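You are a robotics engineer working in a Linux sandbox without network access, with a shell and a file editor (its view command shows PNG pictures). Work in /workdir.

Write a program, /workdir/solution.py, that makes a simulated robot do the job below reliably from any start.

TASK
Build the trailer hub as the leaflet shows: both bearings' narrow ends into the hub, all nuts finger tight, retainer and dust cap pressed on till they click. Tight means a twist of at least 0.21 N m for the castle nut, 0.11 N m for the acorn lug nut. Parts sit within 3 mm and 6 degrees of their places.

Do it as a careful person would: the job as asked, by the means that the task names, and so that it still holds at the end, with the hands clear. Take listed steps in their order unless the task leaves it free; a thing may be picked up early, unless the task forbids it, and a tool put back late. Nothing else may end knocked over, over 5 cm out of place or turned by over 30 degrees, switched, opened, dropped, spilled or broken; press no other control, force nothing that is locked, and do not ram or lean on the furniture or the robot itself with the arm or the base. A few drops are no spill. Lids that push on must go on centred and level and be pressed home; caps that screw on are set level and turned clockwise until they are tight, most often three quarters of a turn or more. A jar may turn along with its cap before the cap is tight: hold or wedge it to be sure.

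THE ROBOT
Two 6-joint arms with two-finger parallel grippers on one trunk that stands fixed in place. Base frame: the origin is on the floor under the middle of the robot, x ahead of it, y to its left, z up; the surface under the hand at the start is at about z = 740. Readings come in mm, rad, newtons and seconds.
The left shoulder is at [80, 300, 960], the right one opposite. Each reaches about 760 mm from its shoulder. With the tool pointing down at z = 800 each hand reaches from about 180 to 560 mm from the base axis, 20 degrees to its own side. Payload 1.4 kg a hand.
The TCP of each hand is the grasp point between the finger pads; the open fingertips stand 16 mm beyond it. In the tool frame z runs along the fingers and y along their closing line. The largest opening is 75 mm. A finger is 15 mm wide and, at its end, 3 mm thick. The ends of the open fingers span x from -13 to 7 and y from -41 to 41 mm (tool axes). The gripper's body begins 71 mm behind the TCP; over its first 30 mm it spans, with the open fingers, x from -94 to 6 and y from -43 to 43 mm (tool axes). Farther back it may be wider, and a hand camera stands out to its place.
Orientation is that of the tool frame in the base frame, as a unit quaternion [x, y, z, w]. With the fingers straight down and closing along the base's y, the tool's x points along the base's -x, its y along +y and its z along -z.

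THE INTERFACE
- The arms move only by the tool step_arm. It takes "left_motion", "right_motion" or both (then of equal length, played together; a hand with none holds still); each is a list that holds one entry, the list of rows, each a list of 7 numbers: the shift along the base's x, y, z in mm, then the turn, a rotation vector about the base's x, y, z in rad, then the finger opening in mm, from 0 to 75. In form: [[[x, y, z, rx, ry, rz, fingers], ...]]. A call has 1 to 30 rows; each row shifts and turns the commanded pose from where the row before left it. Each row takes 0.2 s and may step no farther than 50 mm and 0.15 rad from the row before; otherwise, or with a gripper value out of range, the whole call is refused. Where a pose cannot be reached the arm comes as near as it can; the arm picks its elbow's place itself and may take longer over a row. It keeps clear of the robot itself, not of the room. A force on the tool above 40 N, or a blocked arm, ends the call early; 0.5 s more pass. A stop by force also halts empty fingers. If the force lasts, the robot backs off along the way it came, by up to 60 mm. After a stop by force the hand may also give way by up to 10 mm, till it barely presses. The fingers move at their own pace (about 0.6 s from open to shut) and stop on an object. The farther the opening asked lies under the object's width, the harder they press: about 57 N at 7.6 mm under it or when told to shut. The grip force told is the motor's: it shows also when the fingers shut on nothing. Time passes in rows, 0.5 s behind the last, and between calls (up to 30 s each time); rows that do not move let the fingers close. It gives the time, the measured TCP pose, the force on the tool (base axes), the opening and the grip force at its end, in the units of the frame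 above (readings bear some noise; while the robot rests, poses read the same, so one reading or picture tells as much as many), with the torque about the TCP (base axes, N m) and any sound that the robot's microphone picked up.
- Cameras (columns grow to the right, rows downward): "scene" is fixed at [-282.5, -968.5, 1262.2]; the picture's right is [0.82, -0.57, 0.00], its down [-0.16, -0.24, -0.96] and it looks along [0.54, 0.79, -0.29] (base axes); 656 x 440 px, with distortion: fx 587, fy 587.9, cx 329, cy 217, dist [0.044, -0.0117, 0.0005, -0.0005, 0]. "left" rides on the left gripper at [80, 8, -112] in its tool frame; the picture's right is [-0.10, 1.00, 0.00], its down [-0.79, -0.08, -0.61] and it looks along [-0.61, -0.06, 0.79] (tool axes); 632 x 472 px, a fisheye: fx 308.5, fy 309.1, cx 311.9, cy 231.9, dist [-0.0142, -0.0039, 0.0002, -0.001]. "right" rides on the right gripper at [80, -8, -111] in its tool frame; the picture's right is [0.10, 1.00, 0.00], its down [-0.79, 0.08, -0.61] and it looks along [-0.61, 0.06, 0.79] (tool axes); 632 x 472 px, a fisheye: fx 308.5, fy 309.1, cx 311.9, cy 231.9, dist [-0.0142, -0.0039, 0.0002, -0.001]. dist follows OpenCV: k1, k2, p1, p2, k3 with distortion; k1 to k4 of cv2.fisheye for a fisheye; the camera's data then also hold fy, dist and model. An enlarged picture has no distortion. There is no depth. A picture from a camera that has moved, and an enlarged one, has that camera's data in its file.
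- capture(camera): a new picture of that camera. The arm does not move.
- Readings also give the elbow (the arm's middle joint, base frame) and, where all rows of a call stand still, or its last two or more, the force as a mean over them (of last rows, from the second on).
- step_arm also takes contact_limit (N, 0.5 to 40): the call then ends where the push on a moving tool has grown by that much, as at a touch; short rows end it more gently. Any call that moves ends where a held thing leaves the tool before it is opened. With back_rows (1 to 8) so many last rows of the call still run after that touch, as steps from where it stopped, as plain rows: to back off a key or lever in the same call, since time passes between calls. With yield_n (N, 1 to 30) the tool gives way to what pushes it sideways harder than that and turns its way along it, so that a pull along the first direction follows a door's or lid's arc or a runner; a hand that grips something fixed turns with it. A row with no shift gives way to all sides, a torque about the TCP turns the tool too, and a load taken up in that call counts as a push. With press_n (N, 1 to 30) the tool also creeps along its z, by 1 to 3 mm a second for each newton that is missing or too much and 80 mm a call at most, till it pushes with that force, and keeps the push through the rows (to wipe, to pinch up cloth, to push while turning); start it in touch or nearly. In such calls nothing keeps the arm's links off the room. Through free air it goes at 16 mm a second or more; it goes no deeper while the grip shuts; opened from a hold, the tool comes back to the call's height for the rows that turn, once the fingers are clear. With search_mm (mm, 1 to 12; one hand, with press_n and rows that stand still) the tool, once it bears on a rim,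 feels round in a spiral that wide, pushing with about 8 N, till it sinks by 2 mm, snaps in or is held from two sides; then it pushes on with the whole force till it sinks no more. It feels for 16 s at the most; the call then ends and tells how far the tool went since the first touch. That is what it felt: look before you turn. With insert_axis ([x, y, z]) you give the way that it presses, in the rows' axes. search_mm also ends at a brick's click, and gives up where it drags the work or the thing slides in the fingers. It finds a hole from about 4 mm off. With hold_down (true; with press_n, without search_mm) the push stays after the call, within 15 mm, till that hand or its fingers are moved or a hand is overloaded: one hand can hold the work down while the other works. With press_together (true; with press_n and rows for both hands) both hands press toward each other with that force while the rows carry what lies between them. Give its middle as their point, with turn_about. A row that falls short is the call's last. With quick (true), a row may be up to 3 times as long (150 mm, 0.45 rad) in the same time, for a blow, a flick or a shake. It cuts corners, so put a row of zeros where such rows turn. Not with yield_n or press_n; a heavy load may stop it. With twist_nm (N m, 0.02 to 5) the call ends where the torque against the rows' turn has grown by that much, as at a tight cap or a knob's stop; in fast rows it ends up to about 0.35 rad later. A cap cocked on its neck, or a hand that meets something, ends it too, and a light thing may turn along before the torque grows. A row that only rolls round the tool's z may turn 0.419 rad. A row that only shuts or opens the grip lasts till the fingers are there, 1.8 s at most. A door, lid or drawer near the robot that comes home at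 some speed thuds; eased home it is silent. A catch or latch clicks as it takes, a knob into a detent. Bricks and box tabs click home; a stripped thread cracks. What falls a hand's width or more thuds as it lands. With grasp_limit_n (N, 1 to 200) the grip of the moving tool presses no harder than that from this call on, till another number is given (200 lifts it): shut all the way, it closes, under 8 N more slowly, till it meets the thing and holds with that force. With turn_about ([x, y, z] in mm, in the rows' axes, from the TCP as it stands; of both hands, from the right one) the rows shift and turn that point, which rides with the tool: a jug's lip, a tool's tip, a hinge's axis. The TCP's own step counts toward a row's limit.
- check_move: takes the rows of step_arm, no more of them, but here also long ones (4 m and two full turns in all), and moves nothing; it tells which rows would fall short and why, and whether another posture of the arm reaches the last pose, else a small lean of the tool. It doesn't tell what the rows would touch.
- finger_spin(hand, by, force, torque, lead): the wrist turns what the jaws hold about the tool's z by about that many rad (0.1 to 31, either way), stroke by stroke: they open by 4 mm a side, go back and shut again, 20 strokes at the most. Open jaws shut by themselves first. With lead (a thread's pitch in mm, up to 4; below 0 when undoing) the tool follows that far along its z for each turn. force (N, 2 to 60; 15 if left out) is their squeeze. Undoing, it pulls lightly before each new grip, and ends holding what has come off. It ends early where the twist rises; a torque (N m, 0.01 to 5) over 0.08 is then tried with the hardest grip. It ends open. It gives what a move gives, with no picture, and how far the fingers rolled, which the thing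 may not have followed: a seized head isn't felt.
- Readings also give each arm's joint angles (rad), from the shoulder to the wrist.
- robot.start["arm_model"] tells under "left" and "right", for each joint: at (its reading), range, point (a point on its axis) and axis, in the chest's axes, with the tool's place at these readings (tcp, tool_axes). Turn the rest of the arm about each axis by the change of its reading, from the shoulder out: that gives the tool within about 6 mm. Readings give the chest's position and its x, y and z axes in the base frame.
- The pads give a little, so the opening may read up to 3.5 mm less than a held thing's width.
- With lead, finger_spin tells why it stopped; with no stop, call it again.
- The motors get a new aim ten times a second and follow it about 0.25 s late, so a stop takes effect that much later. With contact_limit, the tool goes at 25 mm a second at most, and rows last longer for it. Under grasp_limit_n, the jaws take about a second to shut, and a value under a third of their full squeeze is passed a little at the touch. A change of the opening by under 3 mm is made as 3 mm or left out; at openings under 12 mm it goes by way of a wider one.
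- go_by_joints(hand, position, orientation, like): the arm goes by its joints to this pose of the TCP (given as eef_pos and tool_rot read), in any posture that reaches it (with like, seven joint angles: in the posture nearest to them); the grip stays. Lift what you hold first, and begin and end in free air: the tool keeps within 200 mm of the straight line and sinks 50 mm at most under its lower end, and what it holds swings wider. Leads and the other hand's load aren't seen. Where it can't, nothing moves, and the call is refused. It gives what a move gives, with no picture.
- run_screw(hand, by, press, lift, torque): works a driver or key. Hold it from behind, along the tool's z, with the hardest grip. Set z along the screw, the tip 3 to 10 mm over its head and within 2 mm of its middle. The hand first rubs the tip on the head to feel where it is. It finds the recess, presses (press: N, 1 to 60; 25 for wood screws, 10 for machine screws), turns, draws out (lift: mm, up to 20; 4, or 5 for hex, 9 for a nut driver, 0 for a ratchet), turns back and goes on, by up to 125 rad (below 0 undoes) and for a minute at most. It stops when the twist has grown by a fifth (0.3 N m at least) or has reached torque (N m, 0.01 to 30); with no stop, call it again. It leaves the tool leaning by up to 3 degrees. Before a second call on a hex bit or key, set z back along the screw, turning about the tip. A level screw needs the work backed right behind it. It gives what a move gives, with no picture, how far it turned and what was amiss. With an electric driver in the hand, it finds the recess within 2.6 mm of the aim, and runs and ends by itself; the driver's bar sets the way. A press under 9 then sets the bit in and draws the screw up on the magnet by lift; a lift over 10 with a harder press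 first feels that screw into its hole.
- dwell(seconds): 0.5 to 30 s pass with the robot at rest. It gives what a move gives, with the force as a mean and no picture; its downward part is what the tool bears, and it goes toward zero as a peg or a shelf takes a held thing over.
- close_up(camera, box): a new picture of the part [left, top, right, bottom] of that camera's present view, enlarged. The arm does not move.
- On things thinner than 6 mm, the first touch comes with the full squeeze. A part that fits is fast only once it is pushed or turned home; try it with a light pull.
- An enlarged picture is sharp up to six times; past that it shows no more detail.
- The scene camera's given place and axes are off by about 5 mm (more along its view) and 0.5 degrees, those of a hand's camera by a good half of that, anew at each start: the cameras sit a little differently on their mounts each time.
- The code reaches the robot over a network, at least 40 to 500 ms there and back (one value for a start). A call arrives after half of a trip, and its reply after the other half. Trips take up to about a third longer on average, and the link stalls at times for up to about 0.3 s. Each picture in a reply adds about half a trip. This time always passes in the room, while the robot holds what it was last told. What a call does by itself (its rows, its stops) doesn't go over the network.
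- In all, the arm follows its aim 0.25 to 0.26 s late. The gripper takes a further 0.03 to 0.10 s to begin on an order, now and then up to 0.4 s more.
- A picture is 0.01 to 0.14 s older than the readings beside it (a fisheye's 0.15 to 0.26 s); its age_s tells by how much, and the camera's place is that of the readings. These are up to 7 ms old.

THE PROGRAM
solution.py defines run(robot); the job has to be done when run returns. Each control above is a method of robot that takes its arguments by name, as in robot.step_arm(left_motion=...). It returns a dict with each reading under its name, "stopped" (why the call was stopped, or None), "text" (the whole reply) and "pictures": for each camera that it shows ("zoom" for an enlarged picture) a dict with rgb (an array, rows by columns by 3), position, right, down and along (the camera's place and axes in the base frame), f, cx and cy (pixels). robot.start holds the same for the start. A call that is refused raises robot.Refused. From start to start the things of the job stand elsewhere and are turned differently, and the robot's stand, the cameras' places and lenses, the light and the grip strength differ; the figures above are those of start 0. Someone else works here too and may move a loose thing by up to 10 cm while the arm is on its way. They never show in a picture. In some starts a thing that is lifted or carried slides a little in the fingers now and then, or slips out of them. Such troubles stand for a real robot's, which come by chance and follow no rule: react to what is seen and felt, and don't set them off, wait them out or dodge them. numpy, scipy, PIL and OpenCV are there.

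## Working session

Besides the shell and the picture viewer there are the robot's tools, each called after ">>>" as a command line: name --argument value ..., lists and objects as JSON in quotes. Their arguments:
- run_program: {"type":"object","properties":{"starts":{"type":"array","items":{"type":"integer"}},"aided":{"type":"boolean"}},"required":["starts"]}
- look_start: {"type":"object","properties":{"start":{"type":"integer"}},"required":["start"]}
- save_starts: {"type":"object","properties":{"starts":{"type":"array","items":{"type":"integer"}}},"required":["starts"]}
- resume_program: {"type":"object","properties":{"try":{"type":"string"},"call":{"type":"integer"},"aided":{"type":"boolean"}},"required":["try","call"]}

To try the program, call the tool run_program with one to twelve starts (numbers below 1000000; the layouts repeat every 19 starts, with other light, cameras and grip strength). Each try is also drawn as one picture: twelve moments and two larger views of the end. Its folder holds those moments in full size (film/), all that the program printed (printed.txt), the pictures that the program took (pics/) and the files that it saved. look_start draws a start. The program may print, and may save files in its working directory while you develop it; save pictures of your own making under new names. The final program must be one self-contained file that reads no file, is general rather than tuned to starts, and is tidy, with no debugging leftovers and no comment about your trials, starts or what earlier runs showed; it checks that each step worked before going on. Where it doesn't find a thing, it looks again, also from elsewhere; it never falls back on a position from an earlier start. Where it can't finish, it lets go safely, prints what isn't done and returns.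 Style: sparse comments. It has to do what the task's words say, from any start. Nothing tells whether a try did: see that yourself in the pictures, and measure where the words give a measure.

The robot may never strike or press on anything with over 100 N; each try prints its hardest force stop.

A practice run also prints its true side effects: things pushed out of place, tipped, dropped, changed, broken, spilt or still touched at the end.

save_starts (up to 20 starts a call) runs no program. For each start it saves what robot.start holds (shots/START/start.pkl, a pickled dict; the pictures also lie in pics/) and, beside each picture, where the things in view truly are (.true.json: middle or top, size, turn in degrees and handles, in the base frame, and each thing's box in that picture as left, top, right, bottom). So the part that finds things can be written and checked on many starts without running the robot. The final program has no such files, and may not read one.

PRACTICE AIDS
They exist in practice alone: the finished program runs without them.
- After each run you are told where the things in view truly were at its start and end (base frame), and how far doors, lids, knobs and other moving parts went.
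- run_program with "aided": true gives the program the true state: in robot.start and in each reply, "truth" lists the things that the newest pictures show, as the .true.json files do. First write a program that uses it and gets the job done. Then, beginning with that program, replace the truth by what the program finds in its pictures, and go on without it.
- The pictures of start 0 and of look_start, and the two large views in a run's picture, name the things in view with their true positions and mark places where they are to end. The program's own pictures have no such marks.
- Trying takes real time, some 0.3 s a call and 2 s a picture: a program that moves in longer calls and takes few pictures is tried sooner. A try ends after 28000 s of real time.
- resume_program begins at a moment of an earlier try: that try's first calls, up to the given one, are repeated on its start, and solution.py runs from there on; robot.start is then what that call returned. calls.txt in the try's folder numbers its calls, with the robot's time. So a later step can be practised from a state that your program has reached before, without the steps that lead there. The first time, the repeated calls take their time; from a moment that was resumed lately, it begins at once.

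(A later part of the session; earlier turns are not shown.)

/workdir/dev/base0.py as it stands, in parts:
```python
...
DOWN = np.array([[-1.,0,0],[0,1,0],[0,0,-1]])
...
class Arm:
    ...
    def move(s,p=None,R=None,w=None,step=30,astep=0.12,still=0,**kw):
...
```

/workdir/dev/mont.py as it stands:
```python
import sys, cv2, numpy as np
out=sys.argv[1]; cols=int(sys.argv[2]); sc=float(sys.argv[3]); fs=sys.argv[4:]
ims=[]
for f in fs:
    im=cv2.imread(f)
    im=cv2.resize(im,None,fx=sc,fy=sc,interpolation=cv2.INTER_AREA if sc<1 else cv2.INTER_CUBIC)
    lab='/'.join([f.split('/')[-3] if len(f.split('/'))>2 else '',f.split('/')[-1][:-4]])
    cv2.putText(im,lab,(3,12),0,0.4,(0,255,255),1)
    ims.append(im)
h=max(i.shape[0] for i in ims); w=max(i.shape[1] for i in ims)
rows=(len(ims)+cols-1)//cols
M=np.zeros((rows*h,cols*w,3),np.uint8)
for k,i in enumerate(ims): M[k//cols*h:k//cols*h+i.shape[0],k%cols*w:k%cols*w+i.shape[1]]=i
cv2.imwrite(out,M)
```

```bash
cd /workdir; cat > dev/cam.py <<'E'
import numpy as np, cv2, json
def load(f):
    c=json.load(open(f[:-4]+'.json'))
    c={k:(np.array(v) if isinstance(v,list) else v) for k,v in c.items()}
    c['rgb']=cv2.imread(f)[:,:,::-1].copy()
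    return c
def project(c,P):
    d=np.asarray(P,float)-c['position']; x,y,z=d@c['right'],d@c['down'],d@c['along']
    if c.get('model')=='fisheye':
        r=np.hypot(x,y)+1e-9; th=np.arctan2(r,z); k=c['dist']; t=th*(1+k[0]*th**2+k[1]*th**4+k[2]*th**6+k[3]*th**8)
        return np.stack([c['cx']+c['f']*t*x/r,c['cy']+c['fy']*t*y/r],-1)
    a,b=x/z,y/z
    if c.get('model')=='radial':
        k=c['dist']; r2=a*a+b*b; g=1+k[0]*r2+k[1]*r2*r2
        a,b=a*g+2*k[2]*a*b+k[3]*(r2+2*a*a),b*g+k[2]*(r2+2*b*b)+2*k[3]*a*b
    return np.stack([c['cx']+c['f']*a,c['cy']+c.get('fy',c['f'])*b],-1)
def ortho(c,x0,x1,y0,y1,z,res=1.):
    X,Y=np.meshgrid(np.arange(x1,x0,-res),np.arange(y1,y0,-res),indexing='ij')
    uv=project(c,np.stack([X,Y,np.full_like(X,z)],-1)).astype(np.float32)
    return cv2.remap(c['rgb'],uv[...,0],uv[...,1],cv2.INTER_LINEAR)
E
python3 - <<'E'
import sys; sys.path.insert(0,'dev')
from cam import *
ims=[]
for s in range(19):
    c=load(f'shots/{s}/pics/000_scene.png')
    o=ortho(c,300.,700,-50,450,750)
    h=cv2.cvtColor(o,cv2.COLOR_RGB2HSV)
    m=((h[...,0]>45)&(h[...,0]<85)&(h[...,1]>60)).astype(np.uint8)
    m=cv2.morphologyEx(m,cv2.MORPH_OPEN,np.ones((5,5)))
    ii,jj=np.nonzero(m)
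    o=o.copy()
    for x in range(300,700,50): cv2.line(o,(0,700-x),(500,700-x),(255,255,0) if x%100==0 else (120,120,0),1); cv2.putText(o,str(x),(0,700-x),0,0.5,(255,255,255),1)
    for y in range(0,450,50): cv2.line(o,(450-y,0),(450-y,400),(255,255,0) if y%100==0 else (120,120,0),1); cv2.putText(o,str(y),(450-y,395),0,0.5,(255,255,255),1)
    cv2.putText(o,str(s),(400,40),0,1.2,(255,0,0),2)
    ims.append(cv2.resize(o,None,fx=.7,fy=.7))
ims.append(ims[0]*0)
cv2.imwrite('/tmp/m.png',np.vstack([np.hstack(ims[i*5:i*5+5]) for i in range(4)])[:,:,::-1])
E
```

```text
(no output)
```

View /tmp/m.png

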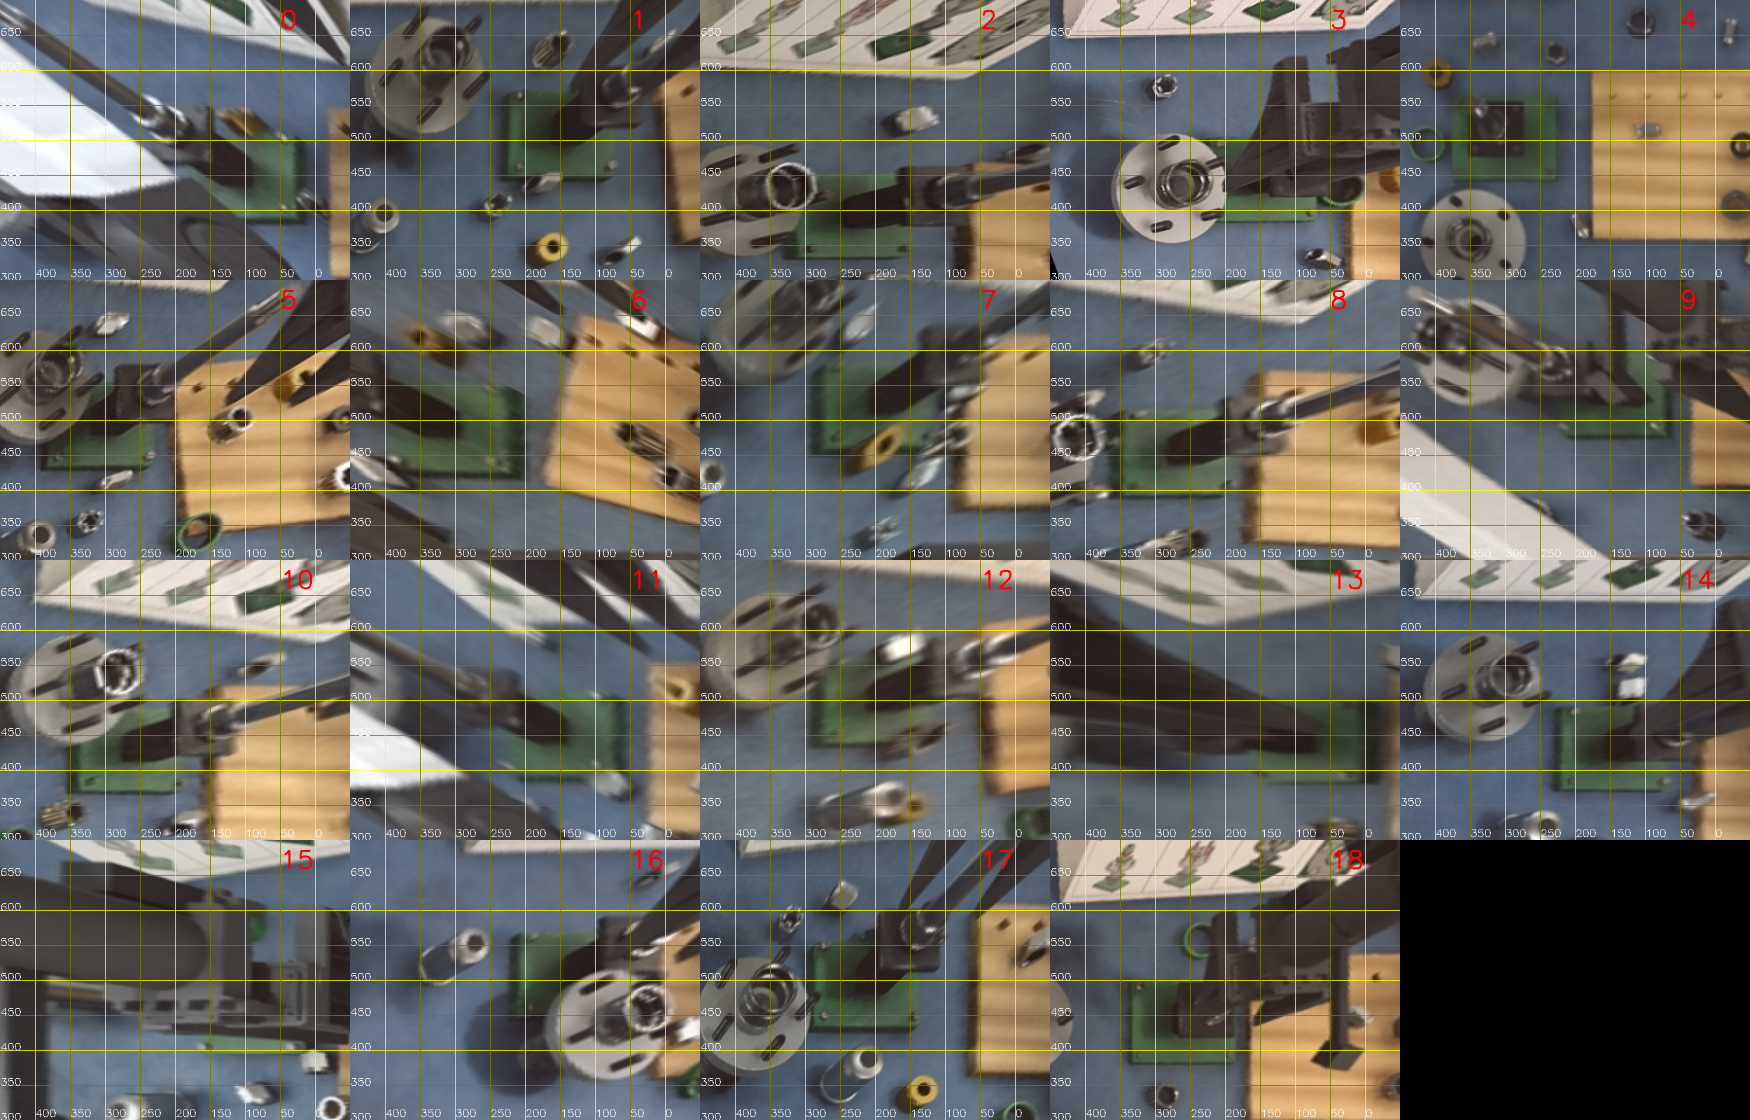

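```bash
cd /workdir
python3 - <<'E'
import pickle, numpy as np
from scipy.spatial.transform import Rotation as Rot
np.set_printoptions(precision=4, suppress=True, linewidth=200)
for s in (0,4):
  d=pickle.load(open(f'shots/{s}/start.pkl','rb'))
  for h in ('left','right'):
    m=d['arm_model'][h]; idx=[0,1,3,4,5,6]
    P=np.array(m['point'])[idx]; A=np.array(m['axis'])[idx]; at=np.array(m['at'])[idx]
    tcp=np.array(m['tcp']); T=np.array(m['tool_axes']).T
    q=np.array([0,0,np.pi/2,np.pi/2*0,np.pi/2,0])
    R=np.eye(3); t=np.zeros(3)
    print(h)
    for j in range(6):
        print(R@P[j]+t,R@A[j])
        Rj=Rot.from_rotvec(A[j]/np.linalg.norm(A[j])*(q[j]-at[j])).as_matrix()
        t=R@(P[j]-Rj@P[j])+t; R=R@Rj
    print(R@tcp+t); print(R@T)
E
```

```text
left
[ 60.  300.  -40.9] [ 0.  0. -1.]
[ 80.0009 299.9256   0.    ] [0. 1. 0.]
[ 79.9752 299.9703 264.0359] [0. 1. 0.]
[324.992  299.9894 324.0099] [ 0.  1. -0.]
[399.0318 300.0405 363.4793] [ 0. -0.  1.]
[434.2965 299.9835 323.9774] [-1.      0.0001  0.    ]
[565.3253 299.9656 279.9566]
[[ 0.      0.0001  1.    ]
 [-0.      1.     -0.0001]
 [-1.     -0.0001 -0.    ]]
right
[  60.  -300.   -40.9] [0. 0. 1.]
[  80.0002 -299.9744    0.    ] [-0.0001  1.      0.    ]
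[  79.9387 -299.9434  263.9912] [-0.0001  1.      0.    ]
[ 325.0234 -299.9234  323.972 ] [-0.0001  1.      0.    ]
[ 398.936  -299.9689  363.4939] [ 0.      0.     -1.0001]
[ 434.2291 -299.9663  323.9176] [ 1. -0.  0.]
[ 565.304  -299.938   279.9972]
[[ 0.0001 -0.      1.    ]
 [ 0.      1.     -0.    ]
 [-1.      0.0001  0.    ]]
left
[ 60.  300.  -40.9] [ 0.  0. -1.]
[ 79.9422 299.9832   0.    ] [-0.  1.  0.]
[ 79.964  299.9522 263.9975] [-0.  1.  0.]
[324.954  299.9782 324.0018] [-0.  1. -0.]
[398.9372 300.0208 363.5383] [-0.0001 -0.0001  1.    ]
[434.2607 300.0086 324.0812] [-1.      0.0001 -0.0001]
[565.2736 299.9639 280.056 ]
[[ 0.0001  0.0001  1.    ]
 [-0.      1.     -0.0001]
 [-1.      0.      0.0001]]
right
[  60.  -300.   -40.9] [0. 0. 1.]
[  80.0002 -299.9464    0.    ] [0. 1. 0.]
[  80.0262 -299.937   263.9917] [0. 1. 0.]
[ 324.9874 -299.9793  323.9661] [0. 1. 0.]
[ 399.0004 -299.972   363.4865] [ 0.  0. -1.]
[ 434.2917 -299.9591  324.0082] [ 1.0001 -0.0001  0.0001]
[ 565.2547 -300.0015  279.9833]
[[-0.      0.0001  1.0001]
 [-0.      1.     -0.0001]
 [-1.      0.0001  0.0001]]
```

```bash
cd /workdir; cat > dev/kin.py <<'E'
import numpy as np
from scipy.spatial.transform import Rotation as Rot
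def Rz(a): return Rot.from_rotvec([0,0,a]).as_matrix()
def Ry(a): return Rot.from_rotvec([0,a,0]).as_matrix()
def Rx(a): return Rot.from_rotvec([a,0,0]).as_matrix()
DOWN = np.array([[-1.,0,0],[0,1,0],[0,0,-1]])
R0=np.array([[0,0,1.],[0,1,0],[-1,0,0]])
LO=np.array([-2.583,-1.536,0.035,-1.536,0.035,-2.059]); HI=np.array([3.019,2.059,3.054,1.536,3.107,2.059])
def fk(side,q):
    s=1 if side=='left' else -1
    R=Rz(-s*q[0]); p=np.array([60,300*s,960.])+R@[20,0,0]
    R=R@Ry(q[1]); p=p+R@[0,0,264]
    R=R@Ry(q[2]-np.pi/2); p=p+R@[245,0,60]
    R=R@Ry(q[3]); p=p+R@[74,0,0]
    R=R@Rz(s*(q[4]-np.pi/2))@Rx(-s*q[5])@R0
    return p+R@[44,0,166.3],R
def ik(side,p,R):
    s=1 if side=='left' else -1
    W=p-R@[44,0,166.3]-[60,300*s,960]
    yaw=np.arctan2(W[1],W[0])
    phi,a,b=Rot.from_matrix(Rz(-yaw)@R@R0.T).as_euler('YZX')
    x=np.hypot(W[0],W[1])-20-74*np.cos(phi); z=W[2]+74*np.sin(phi)
    l2=np.hypot(245,60); d=np.hypot(x,z)
    c=(d*d-264**2-l2**2)/(2*264*l2)
    if abs(c)>1: return None
    bend=np.arccos(c)
    q2=np.arctan2(x,z)-np.arctan2(l2*np.sin(bend),264+l2*np.cos(bend))
    e=bend+np.arctan2(60,245)
    return np.array([-s*yaw,q2,e,phi-q2-(e-np.pi/2),s*a+np.pi/2,-s*b])
if __name__=='__main__':
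    import pickle
    np.set_printoptions(precision=3, suppress=True)
    for s in (0,4):
        d=pickle.load(open(f'shots/{s}/start.pkl','rb'))
        for h in ('left','right'):
            q=np.delete(d[h+'_joint angles'],2)
            p,R=fk(h,q); print(p,d[h+'_eef_pos'],Rot.from_matrix(R).as_quat(),d[h+'_tool_rot'])
            print(q,ik(h,np.array(d[h+'_eef_pos']),Rot.from_quat(d[h+'_tool_rot']).as_matrix()))
E
python3 dev/kin.py
```

```text
[398.125 297.231 884.007] [398.1, 297.5, 884.0] [ 0.008  1.    -0.002  0.004] [0.007, 1.0, -0.003, 0.004]
[ 0.007  0.464  1.634  1.035  1.566 -0.009] [ 0.006  0.464  1.633  1.036  1.565 -0.008]
[ 397.394 -304.831  884.227] [397.7, -304.6, 884.1] [-0.001  1.    -0.006  0.003] [-0.002, 1.0, -0.006, 0.004]
[-0.007  0.463  1.635  1.037  1.583 -0.01 ] [-0.006  0.463  1.635  1.035  1.583 -0.01 ]
[225.482 611.975 878.488] [225.7, 611.6, 878.7] [-0.004  1.    -0.002 -0.007] [-0.004, 1.0, -0.002, -0.007]
[-0.976  0.466  1.658  1.028  1.58  -0.967] [-0.975  0.466  1.658  1.029  1.58  -0.967]
[ 397.635 -303.957  884.098] [398.0, -303.9, 884.2] [-0.001  1.    -0.004  0.003] [-0.001, 1.0, -0.004, 0.004]
[-0.007  0.464  1.634  1.037  1.578 -0.009] [-0.007  0.464  1.634  1.036  1.579 -0.009]
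```

```bash
cd /workdir; cat > solution.py <<'E'
import sys, os, time
print(os.getcwd(), os.path.exists('/workdir/dev/kin.py'), os.cpu_count())
E
cat dev/base0.py dev/kin.py | sed '/__main__/,$d' >> solution.py; cat >> solution.py <<'E'
def run(robot):
    t0=time.time()
    L=Arm(robot,'left')
    L.move([400,300,930],DOWN,still=3)
    log=[]
    def goq(q,tag,**kw):
        p,R=fk('left',q)
        d=p-L.p; rv=Rot.from_matrix(R@L.R.T).as_rotvec()
        n=int(max(1,np.ceil(np.linalg.norm(d)/30),np.ceil(np.linalg.norm(rv)/.1)))
        rows=[[*map(float,d/n),*map(float,rv/n),75.]]*n+[[0,0,0,0,0,0,75.]]*kw.get('still',0)
        r=robot.step_arm(left_motion=[rows]); L.p=p; L.R=R
        qm=np.delete(r['left_joint angles'],2)
        log.append((tag,q.copy(),qm,r['left_ft_force'],r['time_s']))
        print(tag,'%.1f'%r['time_s'],(q-q0)*1000,(qm-q)*1000,r['left_ft_force'])
    q0=ik('left',np.array([400,300,930.]),DOWN)
    for k in [1,2,3,4,5,6,6,6,5,4,3,2,1,0,-1,-2,-3,-4,-5,-6,-6,-5,-4,-3,-2,-1,0]:
        goq(q0+0.008*k,'all')
    for j in range(6):
        for k in (0.06,0,-0.06,0):
            q=q0.copy(); q[j]+=k; goq(q,'j%d'%j,still=2)
    print('real',time.time()-t0)
    t0=time.time()
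    for i in range(3): robot.capture(camera='left')
    print('real',time.time()-t0)
    t0=time.time()
    for i in range(3): robot.close_up(camera='left',box=[200,200,300,300])
    print('real',time.time()-t0)
E
```

```text
(no output)
```

>>> run_program --starts '[0,5]'

```text
start 0: the program ran to its end; ended at 60 s after 58 calls; force stops 0; side effects: none; picture: runs/005_start0/film.png
truly, at the start (base frame, mm): hub grease seal middle [276.0, -129.0, 745.0], turned -108.0 degrees; tapered hub bearing middle [454.0, -177.0, 757.0], turned -34.0 degrees; alloy wheel hub middle [389.0, 363.0, 777.0], turned 4.0 degrees; tapered hub bearing middle [350.0, -230.0, 757.0], turned -90.0 degrees; spindle washer middle [435.0, -240.0, 759.0], turned -90.0 degrees; castle nut middle [515.0, 171.0, 754.0], turned -21.0 degrees; nut retainer middle [519.0, 88.0, 754.0], turned 88.0 degrees; hub dust cap middle [280.0, 187.0, 758.0], turned -99.0 degrees; acorn lug nut middle [585.0, -192.0, 750.0], turned -145.0 degrees; acorn lug nut middle [582.0, -135.0, 750.0], turned 133.0 degrees; acorn lug nut middle [406.0, -10.0, 752.0], turned 123.0 degrees; acorn lug nut middle [369.0, -117.0, 760.0], turned 5.0 degrees; acorn lug nut middle [488.0, -303.0, 750.0], turned 100.0 degrees; hub parts board middle [425.0, -155.0, 749.0], turned -90.0 degrees; leaflet middle [753.0, 110.0, 873.0], turned -104.0 degrees
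truly, at the end (base frame, mm): hub grease seal middle [276.0, -129.0, 745.0], turned -108.0 degrees; tapered hub bearing middle [454.0, -177.0, 757.0], turned -34.0 degrees; alloy wheel hub middle [389.0, 363.0, 777.0], turned 4.0 degrees; tapered hub bearing middle [350.0, -230.0, 757.0], turned -90.0 degrees; spindle washer middle [435.0, -240.0, 759.0], turned -90.0 degrees; castle nut middle [515.0, 171.0, 754.0], turned -21.0 degrees; nut retainer middle [519.0, 88.0, 754.0], turned 88.0 degrees; hub dust cap middle [280.0, 187.0, 758.0], turned -99.0 degrees; acorn lug nut middle [585.0, -192.0, 750.0], turned -145.0 degrees; acorn lug nut middle [582.0, -135.0, 750.0], turned 133.0 degrees; acorn lug nut middle [406.0, -10.0, 752.0], turned 123.0 degrees; acorn lug nut middle [369.0, -117.0, 760.0], turned 5.0 degrees; acorn lug nut middle [488.0, -303.0, 750.0], turned 100.0 degrees; hub parts board middle [425.0, -155.0, 749.0], turned -90.0 degrees; leaflet middle [753.0, 110.0, 873.0], turned -104.0 degrees
.3]
all 25.7 [-8. -8. -8. -8. -8. -8.] [ -2.   -18.71  -8.03 -20.85  -7.8   -9.  ] [0.0, 1.0, 1.2]
all 26.6 [0. 0. 0. 0. 0. 0.] [ -5.   -17.71 -11.03 -14.85  -8.8  -12.  ] [0.2, -0.4, 0.8]
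j0 27.9 [60.  0.  0.  0.  0.  0.] [ -4.   -17.71  -8.03 -10.85  -6.8   -9.  ] [0.7, 0.3, 1.0]
j0 29.3 [0. 0. 0. 0. 0. 0.] [ -2.   -17.71  -8.03 -10.85  -4.8   -7.  ] [-0.2, -0.2, 0.3]
j0 30.6 [-60.   0.   0.   0.   0.   0.] [ -1.   -14.71  -8.03  -5.85  -3.8   -7.  ] [-0.8, -0.5, 0.7]
j0 31.9 [0. 0. 0. 0. 0. 0.] [  2.   -14.71  -8.03  -5.85  -1.8   -3.  ] [-0.1, 0.0, 0.5]
j1 33.2 [ 0. 60.  0.  0.  0.  0.] [  2.   -14.71  -8.03  -2.85  -1.8   -3.  ] [-0.1, 0.0, 0.0]
j1 34.5 [0. 0. 0. 0. 0. 0.] [ 2.   20.29 -8.03 -3.85 -3.8  -3.  ] [1.9, -0.7, -0.3]
j1 35.8 [  0. -60.   0.   0.   0.   0.] [ 2.   16.29 -6.03 -7.85 -1.8  -3.  ] [1.0, -0.4, -0.5]
j1 37.1 [0. 0. 0. 0. 0. 0.] [  0.   -21.71  -6.03  -5.85  -1.8   -3.  ] [-0.3, 0.0, 0.8]
j2 38.4 [ 0.  0. 60.  0.  0.  0.] [  0.   -14.71 -15.03  -0.85  -1.8   -3.  ] [1.3, 0.4, 0.8]
j2 39.7 [0. 0. 0. 0. 0. 0.] [  2.   -14.71  11.97  -2.85  -1.8   -3.  ] [-2.7, 0.5, -0.8]
j2 41.0 [  0.   0. -60.   0.   0.   0.] [  2.   -14.71  18.97  -3.85  -1.8   -3.  ] [-2.7, 0.0, -0.8]
j2 42.3 [0. 0. 0. 0. 0. 0.] [  0.   -14.71  -9.03  -2.85  -1.8   -3.  ] [0.7, 0.4, 1.1]
j3 43.5 [ 0.  0.  0. 60.  0.  0.] [  2.   -14.71  -8.03 -11.85  -1.8   -3.  ] [-0.1, -0.2, 0.9]
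j3 44.8 [0. 0. 0. 0. 0. 0.] [  2.   -14.71  -6.03  15.15  -1.8   -3.  ] [0.4, -0.7, 0.7]
j3 46.1 [  0.   0.   0. -60.   0.   0.] [  2.   -14.71  -6.03  12.15  -1.8   -2.  ] [0.5, 0.3, 0.2]
j3 47.4 [0. 0. 0. 0. 0. 0.] [  0.   -14.71  -4.03 -10.85  -1.8   -3.  ] [-0.8, 0.4, -0.2]
j4 48.8 [ 0.  0.  0.  0. 60.  0.] [ -2.   -14.71  -4.03  -5.85 -12.8   -3.  ] [0.1, -0.6, 0.5]
j4 50.1 [0. 0. 0. 0. 0. 0.] [  2.   -14.71  -4.03  -7.85  12.2   -3.  ] [0.2, 0.1, 1.8]
j4 51.4 [  0.   0.   0.   0. -60.   0.] [  2.   -14.71  -4.03  -5.85  13.2   -2.  ] [-0.4, -0.1, 0.8]
j4 52.7 [0. 0. 0. 0. 0. 0.] [  2.   -14.71  -2.03  -7.85 -10.8   -2.  ] [1.0, 0.5, 1.2]
j5 54.0 [ 0.  0.  0.  0.  0. 60.] [  2.   -12.71  -4.03  -5.85  -8.8   -9.  ] [-1.1, -0.3, 0.2]
j5 55.4 [0. 0. 0. 0. 0. 0.] [  2.   -12.71  -4.03  -5.85  -3.8   10.  ] [-1.0, -0.4, -0.4]
j5 56.7 [  0.   0.   0.   0.   0. -60.] [  2.   -12.71  -2.03  -5.85  -3.8    8.  ] [-0.3, 0.3, 0.7]
j5 58.0 [0. 0. 0. 0. 0. 0.] [  2.   -12.71  -2.03  -5.85  -3.8   -7.  ] [-0.3, -0.7, -0.3]
real 113.37646293640137
real 7.2725560665130615
real 6.101277112960815

start 5: the program ran to its end; ended at 75 s after 58 calls; force stops 0; side effects: none; picture: runs/005_start5/film.png
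truly, at the start (base frame, mm): hub grease seal middle [341.0, 168.0, 751.0], turned 106.0 degrees; tapered hub bearing middle [492.0, 128.0, 757.0], turned -120.0 degrees; alloy wheel hub middle [508.0, 450.0, 777.0], turned -47.0 degrees; tapered hub bearing middle [411.0, -26.0, 757.0], turned -83.0 degrees; spindle washer middle [497.0, -26.0, 759.0], turned -83.0 degrees; castle nut middle [357.0, 320.0, 748.0], turned 40.0 degrees; nut retainer middle [550.0, 38.0, 757.0], turned -175.0 degrees; hub dust cap middle [319.0, 423.0, 758.0], turned -110.0 degrees; acorn lug nut middle [415.0, 290.0, 750.0], turned -164.0 degrees; acorn lug nut middle [596.0, -118.0, 750.0], turned 65.0 degrees; acorn lug nut middle [640.0, 297.0, 750.0], turned 176.0 degrees; acorn lug nut middle [542.0, -127.0, 750.0], turned 72.0 degrees; acorn lug nut middle [289.0, 24.0, 750.0], turned 118.0 degrees; hub parts board middle [477.0, 57.0, 749.0], turned -83.0 degrees; leaflet middle [812.0, 326.0, 873.0], turned -95.0 degrees; copper head gasket middle [380.0, -695.0, 755.0], turned -90.0 degrees
truly, at the end (base frame, mm): hub grease seal middle [341.0, 168.0, 751.0], turned 106.0 degrees; tapered hub bearing middle [492.0, 128.0, 757.0], turned -120.0 degrees; alloy wheel hub middle [508.0, 450.0, 777.0], turned -47.0 degrees; tapered hub bearing middle [411.0, -26.0, 757.0], turned -83.0 degrees; spindle washer middle [497.0, -26.0, 759.0], turned -83.0 degrees; castle nut middle [357.0, 320.0, 748.0], turned 40.0 degrees; nut retainer middle [550.0, 38.0, 757.0], turned -175.0 degrees; hub dust cap middle [319.0, 423.0, 758.0], turned -110.0 degrees; acorn lug nut middle [415.0, 290.0, 750.0], turned -164.0 degrees; acorn lug nut middle [596.0, -118.0, 750.0], turned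 65.0 degrees; acorn lug nut middle [640.0, 297.0, 750.0], turned 176.0 degrees; acorn lug nut middle [542.0, -127.0, 750.0], turned 72.0 degrees; acorn lug nut middle [289.0, 24.0, 750.0], turned 118.0 degrees; hub parts board middle [477.0, 57.0, 749.0], turned -83.0 degrees; copper head gasket middle [380.0, -695.0, 755.0], turned -90.0 degrees; leaflet middle [812.0, 326.0, 873.0], turned -95.0 degrees
 -8.  ] [-0.6, 1.1, 1.1]
all 32.5 [-8. -8. -8. -8. -8. -8.] [ -6.   -16.71  -5.03 -20.85  -7.8   -8.  ] [0.2, 0.8, 0.4]
all 33.6 [0. 0. 0. 0. 0. 0.] [ -5.   -15.71 -13.03 -14.85 -10.8  -12.  ] [-0.8, 1.1, 0.4]
j0 35.2 [60.  0.  0.  0.  0.  0.] [ -1.   -15.71 -13.03 -10.85  -4.8   -7.  ] [-0.3, 0.5, 0.6]
j0 36.6 [0. 0. 0. 0. 0. 0.] [  5.   -15.71 -13.03 -10.85  -3.8   -7.  ] [0.4, 0.4, 1.5]
j0 38.3 [-60.   0.   0.   0.   0.   0.] [  4.   -15.71 -13.03 -10.85  -1.8   -5.  ] [0.5, 0.2, 0.4]
j0 39.8 [0. 0. 0. 0. 0. 0.] [ -3.   -14.71  -9.03 -10.85  -3.8   -7.  ] [0.0, -0.3, 0.7]
j1 41.3 [ 0. 60.  0.  0.  0.  0.] [-2.   -9.71 -9.03 -7.85 -1.8  -5.  ] [-0.6, -0.5, 0.8]
j1 43.0 [0. 0. 0. 0. 0. 0.] [ 0.   24.29 -8.03 -7.85 -1.8   0.  ] [3.4, 0.9, -0.3]
j1 44.5 [  0. -60.   0.   0.   0.   0.] [ 0.   10.29 -8.03 -8.85 -3.8   0.  ] [2.1, 0.1, 0.7]
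j1 46.1 [0. 0. 0. 0. 0. 0.] [  0.   -19.71  -8.03  -8.85  -3.8    0.  ] [-0.5, 0.7, 1.5]
j2 47.6 [ 0.  0. 60.  0.  0.  0.] [  0.   -14.71 -12.03  -5.85  -1.8    0.  ] [0.2, 0.3, 2.0]
j2 49.1 [0. 0. 0. 0. 0. 0.] [  0.   -14.71  24.97  -7.85  -1.8    0.  ] [-3.2, 0.1, -1.0]
j2 50.7 [  0.   0. -60.   0.   0.   0.] [ -2.   -14.71  22.97  -8.85  -3.8    0.  ] [-2.3, 0.9, -2.3]
j2 52.2 [0. 0. 0. 0. 0. 0.] [  0.   -14.71  -6.03  -7.85  -1.8    0.  ] [-0.3, 0.9, 0.4]
j3 53.8 [ 0.  0.  0. 60.  0.  0.] [  0.   -14.71  -4.03 -16.85  -1.8    0.  ] [1.2, 0.8, 0.3]
j3 55.3 [0. 0. 0. 0. 0. 0.] [  0.   -14.71  -4.03   6.15  -1.8    0.  ] [0.1, -0.3, 1.0]
j3 56.8 [  0.   0.   0. -60.   0.   0.] [  2.   -14.71  -2.03  10.15  -1.8    0.  ] [0.3, 0.0, 2.1]
j3 58.3 [0. 0. 0. 0. 0. 0.] [  0.   -14.71  -2.03 -15.85  -1.8    0.  ] [0.0, -0.3, 0.4]
j4 59.8 [ 0.  0.  0.  0. 60.  0.] [  0.   -14.71  -2.03 -15.85  -9.8    0.  ] [0.0, 0.9, 0.3]
j4 61.3 [0. 0. 0. 0. 0. 0.] [  0.   -14.71  -2.03 -14.85  12.2    0.  ] [-1.2, -0.4, 0.5]
j4 62.8 [  0.   0.   0.   0. -60.   0.] [  0.   -14.71  -2.03 -12.85  13.2    0.  ] [-0.9, 0.4, 0.6]
j4 64.5 [0. 0. 0. 0. 0. 0.] [  0.   -12.71  -2.03 -12.85 -11.8    0.  ] [-0.2, -0.2, 0.4]
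j5 66.0 [ 0.  0.  0.  0.  0. 60.] [ -2.   -12.71  -2.03  -5.85  -8.8  -11.  ] [0.3, 0.3, 0.7]
j5 67.6 [0. 0. 0. 0. 0. 0.] [  0.   -12.71  -2.03  -7.85  -8.8   10.  ] [1.3, 0.7, 0.8]
j5 69.1 [  0.   0.   0.   0.   0. -60.] [  0.   -12.71  -2.03  -7.85  -8.8   11.  ] [0.7, 0.4, 0.4]
j5 70.7 [0. 0. 0. 0. 0. 0.] [  0.   -12.71  -2.03  -7.85  -6.8   -7.  ] [0.0, -0.1, 0.2]
real 134.9751193523407
real 8.548593521118164
real 7.253077268600464
```

```bash
cd /workdir; cat runs/005_start0/printed.txt; tail -28 runs/*_start5/printed.txt
```

```text
/workdir/runs/005_start0 True 2
left t 1.7 cmd [400. 300. 930.] err [ -3.3  -2.1 -12.1] rerr [-0.34  1.49 -0.69] F [-0.1, -0.4, -2.4] T [-0.03, -0.05, 0.01] w 75.0 None []
all 2.8 [8. 8. 8. 8. 8. 8.] [  1.    11.29  16.97 -20.85  -7.8  -10.  ] [1.3, 0.6, -0.8]
all 3.7 [16. 16. 16. 16. 16. 16.] [ -4.     4.29   8.97 -11.85 -10.8   -9.  ] [-0.2, 0.0, -1.0]
all 4.6 [24. 24. 24. 24. 24. 24.] [  0.    -3.71   0.97 -15.85  -7.8   -8.  ] [-0.2, 0.7, 0.6]
all 5.5 [32. 32. 32. 32. 32. 32.] [ -2.   -11.71  -7.03 -14.85  -7.8   -9.  ] [-0.9, 0.2, 0.1]
all 6.4 [40. 40. 40. 40. 40. 40.] [ -2.   -15.71 -15.03 -10.85 -10.8  -10.  ] [0.5, -0.2, 1.0]
all 7.3 [48. 48. 48. 48. 48. 48.] [ -1.   -16.71 -14.03 -11.85 -11.8  -10.  ] [0.0, -0.4, 0.7]
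all 8.2 [48. 48. 48. 48. 48. 48.] [ -1.   -16.71 -12.03  -9.85 -11.8  -10.  ] [-0.2, 0.1, 0.4]
all 9.1 [48. 48. 48. 48. 48. 48.] [ -1.   -16.71 -12.03  -9.85 -11.8  -10.  ] [1.0, -0.1, 0.8]
all 10.0 [40. 40. 40. 40. 40. 40.] [ 4.   -8.71 -4.03 -1.85 -4.8  -2.  ] [-0.6, -0.5, 0.9]
all 10.9 [32. 32. 32. 32. 32. 32.] [ 8.   -0.71  3.97  4.15  3.2   6.  ] [-1.0, -0.3, -0.2]
all 11.8 [24. 24. 24. 24. 24. 24.] [11.    7.29 11.97 10.15 11.2   9.  ] [-1.2, -1.2, -0.9]
all 12.7 [16. 16. 16. 16. 16. 16.] [ 5.   15.29 19.97 13.15 10.2   8.  ] [-0.8, -1.1, -0.6]
all 13.7 [8. 8. 8. 8. 8. 8.] [ 4.   21.29 20.97 12.15  9.2  11.  ] [0.6, -0.1, -0.4]
all 14.6 [0. 0. 0. 0. 0. 0.] [ 5.   22.29 21.97 10.15 12.2  10.  ] [0.1, 0.3, -0.9]
all 15.5 [-8. -8. -8. -8. -8. -8.] [ 6.   23.29 19.97 12.15 10.2  10.  ] [0.7, 0.1, -1.3]
all 16.4 [-16. -16. -16. -16. -16. -16.] [ 7.   19.29 23.97 12.15 11.2  11.  ] [-0.6, -0.4, -1.5]
all 17.3 [-24. -24. -24. -24. -24. -24.] [ 3.   20.29 22.97 11.15 12.2  12.  ] [-0.4, -0.4, -0.2]
all 18.2 [-32. -32. -32. -32. -32. -32.] [ 8.   19.29 23.97 10.15 13.2   8.  ] [-0.1, 0.2, -1.3]
all 19.4 [-40. -40. -40. -40. -40. -40.] [ 2.   25.29 14.97 13.15  7.2   7.  ] [-0.2, 0.1, -0.5]
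all 20.3 [-48. -48. -48. -48. -48. -48.] [ 8.   25.29 17.97 16.15 13.2   8.  ] [0.4, -1.9, -0.8]
all 21.2 [-48. -48. -48. -48. -48. -48.] [ 6.   19.29 17.97  9.15 11.2   8.  ] [1.4, -0.5, -1.5]
all 22.1 [-40. -40. -40. -40. -40. -40.] [ 0.   11.29  9.97  3.15  5.2   0.  ] [-0.8, 0.7, -1.4]
all 23.0 [-32. -32. -32. -32. -32. -32.] [-5.    3.29  1.97 -4.85 -2.8  -6.  ] [-0.1, -0.1, -0.5]
all 23.9 [-24. -24. -24. -24. -24. -24.] [ -6.    -2.71  -6.03 -12.85  -8.8  -13.  ] [1.6, 1.1, 0.6]
all 24.8 [-16. -16. -16. -16. -16. -16.] [ -3.   -10.71  -6.03 -19.85  -8.8   -7.  ] [0.1, 0.0, -0.3]
all 25.7 [-8. -8. -8. -8. -8. -8.] [ -2.   -18.71  -8.03 -20.85  -7.8   -9.  ] [0.0, 1.0, 1.2]
all 26.6 [0. 0. 0. 0. 0. 0.] [ -5.   -17.71 -11.03 -14.85  -8.8  -12.  ] [0.2, -0.4, 0.8]
j0 27.9 [60.  0.  0.  0.  0.  0.] [ -4.   -17.71  -8.03 -10.85  -6.8   -9.  ] [0.7, 0.3, 1.0]
j0 29.3 [0. 0. 0. 0. 0. 0.] [ -2.   -17.71  -8.03 -10.85  -4.8   -7.  ] [-0.2, -0.2, 0.3]
j0 30.6 [-60.   0.   0.   0.   0.   0.] [ -1.   -14.71  -8.03  -5.85  -3.8   -7.  ] [-0.8, -0.5, 0.7]
j0 31.9 [0. 0. 0. 0. 0. 0.] [  2.   -14.71  -8.03  -5.85  -1.8   -3.  ] [-0.1, 0.0, 0.5]
j1 33.2 [ 0. 60.  0.  0.  0.  0.] [  2.   -14.71  -8.03  -2.85  -1.8   -3.  ] [-0.1, 0.0, 0.0]
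j1 34.5 [0. 0. 0. 0. 0. 0.] [ 2.   20.29 -8.03 -3.85 -3.8  -3.  ] [1.9, -0.7, -0.3]
j1 35.8 [  0. -60.   0.   0.   0.   0.] [ 2.   16.29 -6.03 -7.85 -1.8  -3.  ] [1.0, -0.4, -0.5]
j1 37.1 [0. 0. 0. 0. 0. 0.] [  0.   -21.71  -6.03  -5.85  -1.8   -3.  ] [-0.3, 0.0, 0.8]
j2 38.4 [ 0.  0. 60.  0.  0.  0.] [  0.   -14.71 -15.03  -0.85  -1.8   -3.  ] [1.3, 0.4, 0.8]
j2 39.7 [0. 0. 0. 0. 0. 0.] [  2.   -14.71  11.97  -2.85  -1.8   -3.  ] [-2.7, 0.5, -0.8]
j2 41.0 [  0.   0. -60.   0.   0.   0.] [  2.   -14.71  18.97  -3.85  -1.8   -3.  ] [-2.7, 0.0, -0.8]
j2 42.3 [0. 0. 0. 0. 0. 0.] [  0.   -14.71  -9.03  -2.85  -1.8   -3.  ] [0.7, 0.4, 1.1]
j3 43.5 [ 0.  0.  0. 60.  0.  0.] [  2.   -14.71  -8.03 -11.85  -1.8   -3.  ] [-0.1, -0.2, 0.9]
j3 44.8 [0. 0. 0. 0. 0. 0.] [  2.   -14.71  -6.03  15.15  -1.8   -3.  ] [0.4, -0.7, 0.7]
j3 46.1 [  0.   0.   0. -60.   0.   0.] [  2.   -14.71  -6.03  12.15  -1.8   -2.  ] [0.5, 0.3, 0.2]
j3 47.4 [0. 0. 0. 0. 0. 0.] [  0.   -14.71  -4.03 -10.85  -1.8   -3.  ] [-0.8, 0.4, -0.2]
j4 48.8 [ 0.  0.  0.  0. 60.  0.] [ -2.   -14.71  -4.03  -5.85 -12.8   -3.  ] [0.1, -0.6, 0.5]
j4 50.1 [0. 0. 0. 0. 0. 0.] [  2.   -14.71  -4.03  -7.85  12.2   -3.  ] [0.2, 0.1, 1.8]
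j4 51.4 [  0.   0.   0.   0. -60.   0.] [  2.   -14.71  -4.03  -5.85  13.2   -2.  ] [-0.4, -0.1, 0.8]
j4 52.7 [0. 0. 0. 0. 0. 0.] [  2.   -14.71  -2.03  -7.85 -10.8   -2.  ] [1.0, 0.5, 1.2]
j5 54.0 [ 0.  0.  0.  0.  0. 60.] [  2.   -12.71  -4.03  -5.85  -8.8   -9.  ] [-1.1, -0.3, 0.2]
j5 55.4 [0. 0. 0. 0. 0. 0.] [  2.   -12.71  -4.03  -5.85  -3.8   10.  ] [-1.0, -0.4, -0.4]
j5 56.7 [  0.   0.   0.   0.   0. -60.] [  2.   -12.71  -2.03  -5.85  -3.8    8.  ] [-0.3, 0.3, 0.7]
j5 58.0 [0. 0. 0. 0. 0. 0.] [  2.   -12.71  -2.03  -5.85  -3.8   -7.  ] [-0.3, -0.7, -0.3]
real 113.37646293640137
real 7.2725560665130615
real 6.101277112960815
all 33.6 [0. 0. 0. 0. 0. 0.] [ -5.   -15.71 -13.03 -14.85 -10.8  -12.  ] [-0.8, 1.1, 0.4]
j0 35.2 [60.  0.  0.  0.  0.  0.] [ -1.   -15.71 -13.03 -10.85  -4.8   -7.  ] [-0.3, 0.5, 0.6]
j0 36.6 [0. 0. 0. 0. 0. 0.] [  5.   -15.71 -13.03 -10.85  -3.8   -7.  ] [0.4, 0.4, 1.5]
j0 38.3 [-60.   0.   0.   0.   0.   0.] [  4.   -15.71 -13.03 -10.85  -1.8   -5.  ] [0.5, 0.2, 0.4]
j0 39.8 [0. 0. 0. 0. 0. 0.] [ -3.   -14.71  -9.03 -10.85  -3.8   -7.  ] [0.0, -0.3, 0.7]
j1 41.3 [ 0. 60.  0.  0.  0.  0.] [-2.   -9.71 -9.03 -7.85 -1.8  -5.  ] [-0.6, -0.5, 0.8]
j1 43.0 [0. 0. 0. 0. 0. 0.] [ 0.   24.29 -8.03 -7.85 -1.8   0.  ] [3.4, 0.9, -0.3]
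j1 44.5 [  0. -60.   0.   0.   0.   0.] [ 0.   10.29 -8.03 -8.85 -3.8   0.  ] [2.1, 0.1, 0.7]
j1 46.1 [0. 0. 0. 0. 0. 0.] [  0.   -19.71  -8.03  -8.85  -3.8    0.  ] [-0.5, 0.7, 1.5]
j2 47.6 [ 0.  0. 60.  0.  0.  0.] [  0.   -14.71 -12.03  -5.85  -1.8    0.  ] [0.2, 0.3, 2.0]
j2 49.1 [0. 0. 0. 0. 0. 0.] [  0.   -14.71  24.97  -7.85  -1.8    0.  ] [-3.2, 0.1, -1.0]
j2 50.7 [  0.   0. -60.   0.   0.   0.] [ -2.   -14.71  22.97  -8.85  -3.8    0.  ] [-2.3, 0.9, -2.3]
j2 52.2 [0. 0. 0. 0. 0. 0.] [  0.   -14.71  -6.03  -7.85  -1.8    0.  ] [-0.3, 0.9, 0.4]
j3 53.8 [ 0.  0.  0. 60.  0.  0.] [  0.   -14.71  -4.03 -16.85  -1.8    0.  ] [1.2, 0.8, 0.3]
j3 55.3 [0. 0. 0. 0. 0. 0.] [  0.   -14.71  -4.03   6.15  -1.8    0.  ] [0.1, -0.3, 1.0]
j3 56.8 [  0.   0.   0. -60.   0.   0.] [  2.   -14.71  -2.03  10.15  -1.8    0.  ] [0.3, 0.0, 2.1]
j3 58.3 [0. 0. 0. 0. 0. 0.] [  0.   -14.71  -2.03 -15.85  -1.8    0.  ] [0.0, -0.3, 0.4]
j4 59.8 [ 0.  0.  0.  0. 60.  0.] [  0.   -14.71  -2.03 -15.85  -9.8    0.  ] [0.0, 0.9, 0.3]
j4 61.3 [0. 0. 0. 0. 0. 0.] [  0.   -14.71  -2.03 -14.85  12.2    0.  ] [-1.2, -0.4, 0.5]
j4 62.8 [  0.   0.   0.   0. -60.   0.] [  0.   -14.71  -2.03 -12.85  13.2    0.  ] [-0.9, 0.4, 0.6]
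j4 64.5 [0. 0. 0. 0. 0. 0.] [  0.   -12.71  -2.03 -12.85 -11.8    0.  ] [-0.2, -0.2, 0.4]
j5 66.0 [ 0.  0.  0.  0.  0. 60.] [ -2.   -12.71  -2.03  -5.85  -8.8  -11.  ] [0.3, 0.3, 0.7]
j5 67.6 [0. 0. 0. 0. 0. 0.] [  0.   -12.71  -2.03  -7.85  -8.8   10.  ] [1.3, 0.7, 0.8]
j5 69.1 [  0.   0.   0.   0.   0. -60.] [  0.   -12.71  -2.03  -7.85  -8.8   11.  ] [0.7, 0.4, 0.4]
j5 70.7 [0. 0. 0. 0. 0. 0.] [  0.   -12.71  -2.03  -7.85  -6.8   -7.  ] [0.0, -0.1, 0.2]
real 134.9751193523407
real 8.548593521118164
real 7.253077268600464
```

```bash
cd /workdir
cat > dev/exp.py <<'E'
import sys, numpy as np, time, pickle
from kin import *
from cam import project
np.set_printoptions(precision=2, suppress=True, linewidth=200)
LOG=open('log.txt','a')
def log(*a): print(*a,file=LOG,flush=True)
class Arm:
    def __init__(s, robot, side):
        s.robot=robot; s.side=side; s.r=robot.start
        s.p=s.pos().copy(); s.R=s.rot().copy(); s.w=75
    def pos(s): return np.array(s.r[s.side+'_eef_pos'])
    def rot(s): return Rot.from_quat(s.r[s.side+'_tool_rot']).as_matrix()
    def q(s): return np.delete(s.r[s.side+'_joint angles'],2)
    def move(s,p=None,R=None,w=None,step=45,astep=0.14,still=0,**kw):
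        p=s.p if p is None else np.array(p,float); R=s.R if R is None else R; w=s.w if w is None else w
        d=p-s.p; rv=Rot.from_matrix(R@s.R.T).as_rotvec()
        n=int(max(1,np.ceil(np.linalg.norm(d)/step),np.ceil(np.linalg.norm(rv)/astep)))
        rows=[[*map(float,d/n),*map(float,rv/n),float(w)]]*n+[[0,0,0,0,0,0,float(w)]]*still
        while rows:
            s.r=s.robot.step_arm(**{s.side+'_motion':[rows[:30]]},**kw); rows=rows[30:]
        s.p=p; s.R=R; s.w=w
        log(s.side,'t',s.r['time_s'],'cmd',p,'err',s.pos()-p,'rerr',np.degrees(Rot.from_matrix(s.rot()@R.T).as_rotvec()),'F',s.r[s.side+'_ft_force'],'T',s.r[s.side+'_ft_torque'],'w',s.r[s.side+'_gripper_width'],s.r['stopped'])
        return s.r
SH=[]
def shot(arm,tag,P=None,h=None,cam=None):
    cam=cam or arm.side
    if P is None: r=arm.robot.capture(camera=cam); c=r['pictures'][cam]; arm.cam=c
    else:
        u,v=project(arm.cam,P); u=np.clip(u,h,632-h); v=np.clip(v,h,472-h)
        r=arm.robot.close_up(camera=cam,box=[int(u-h),int(v-h),int(u+h),int(v+h)]); c=r['pictures']['zoom']
    c=dict(c,tag=tag,q=arm.q(),tcp=arm.pos(),R=arm.rot(),side=arm.side,w=arm.r[arm.side+'_gripper_width'],truth=r.get('truth'))
    pickle.dump(c,open('s%03d_%s.pkl'%(len(SH),tag),'wb')); SH.append(1)
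    import cv2; cv2.imwrite('s%03d_%s.png'%(len(SH)-1,tag),c['rgb'][:,:,::-1])
    return c
E
cat > solution.py <<'E'
import sys; sys.path.insert(0,'/workdir/dev')
from exp import *
def run(robot):
    L=Arm(robot,'left'); R=Arm(robot,'right')
    S=np.array([440,100,740.])
    L.move([380,280,960],DOWN)
    # hub
    H=np.array([389,363,740.])
    for p,Rm in (([389,363,860],DOWN),([389,363,850],Rz(1.2)@DOWN),([320,355,870],Ry(-0.5)@DOWN)):
        L.move(p,Rm,still=2); shot(L,'hubw'); shot(L,'hub',H+[0,0,55],150); shot(L,'hubc',H+[0,0,70],70)
    L.move([330,300,900],DOWN)
    L.move([280,187,810],Rz(-0.4)@DOWN,still=2); shot(L,'capw'); shot(L,'cap',[280,187,760],75)
    L.move([300,200,950],DOWN)
    for p,Rm in (([410,110,930],Rz(-.4)@DOWN),([350,150,900],Rz(-.4)@Ry(-.4)@DOWN),([400,170,940],Rz(-1.4)@DOWN),([440,100,930],Rz(.8)@DOWN)):
        L.move(p,Rm,still=2); shot(L,'standw'); shot(L,'stand',S+[0,0,70],130); shot(L,'standt',S+[0,0,135],60)
    L.move([400,200,960],DOWN)
    L.move([400,100,960],DOWN)
    R.move([400,-150,930],Rz(1.57)@Ry(-.9)@DOWN,still=2); shot(R,'gripw'); shot(R,'grip',[420,100,1020],110); shot(R,'standside',S+[0,0,70],80)
    L.move([400,100,960],Rz(-1.57)@DOWN,still=2); shot(R,'gripw'); shot(R,'grip',[400,100,1020],110)
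    L.move([400,300,960],DOWN)
    R.move([400,-200,900],DOWN)
    for n,P in (('b1',[454,-177,757]),('b2',[350,-230,757]),('wash',[435,-240,759]),('lug',[369,-117,760]),('seal',[276,-129,745])):
        R.move(np.array(P)+[0,0,50],Rz(0.3)@DOWN,still=2); shot(R,n+'w'); shot(R,n,P,65)
    for w in (75,50,25,0):
        R.move([350,-330,860],DOWN,w=w,still=4); shot(R,'fingw'); shot(R,'fing',R.pos(),110)
E
```

```text
(no output)
```

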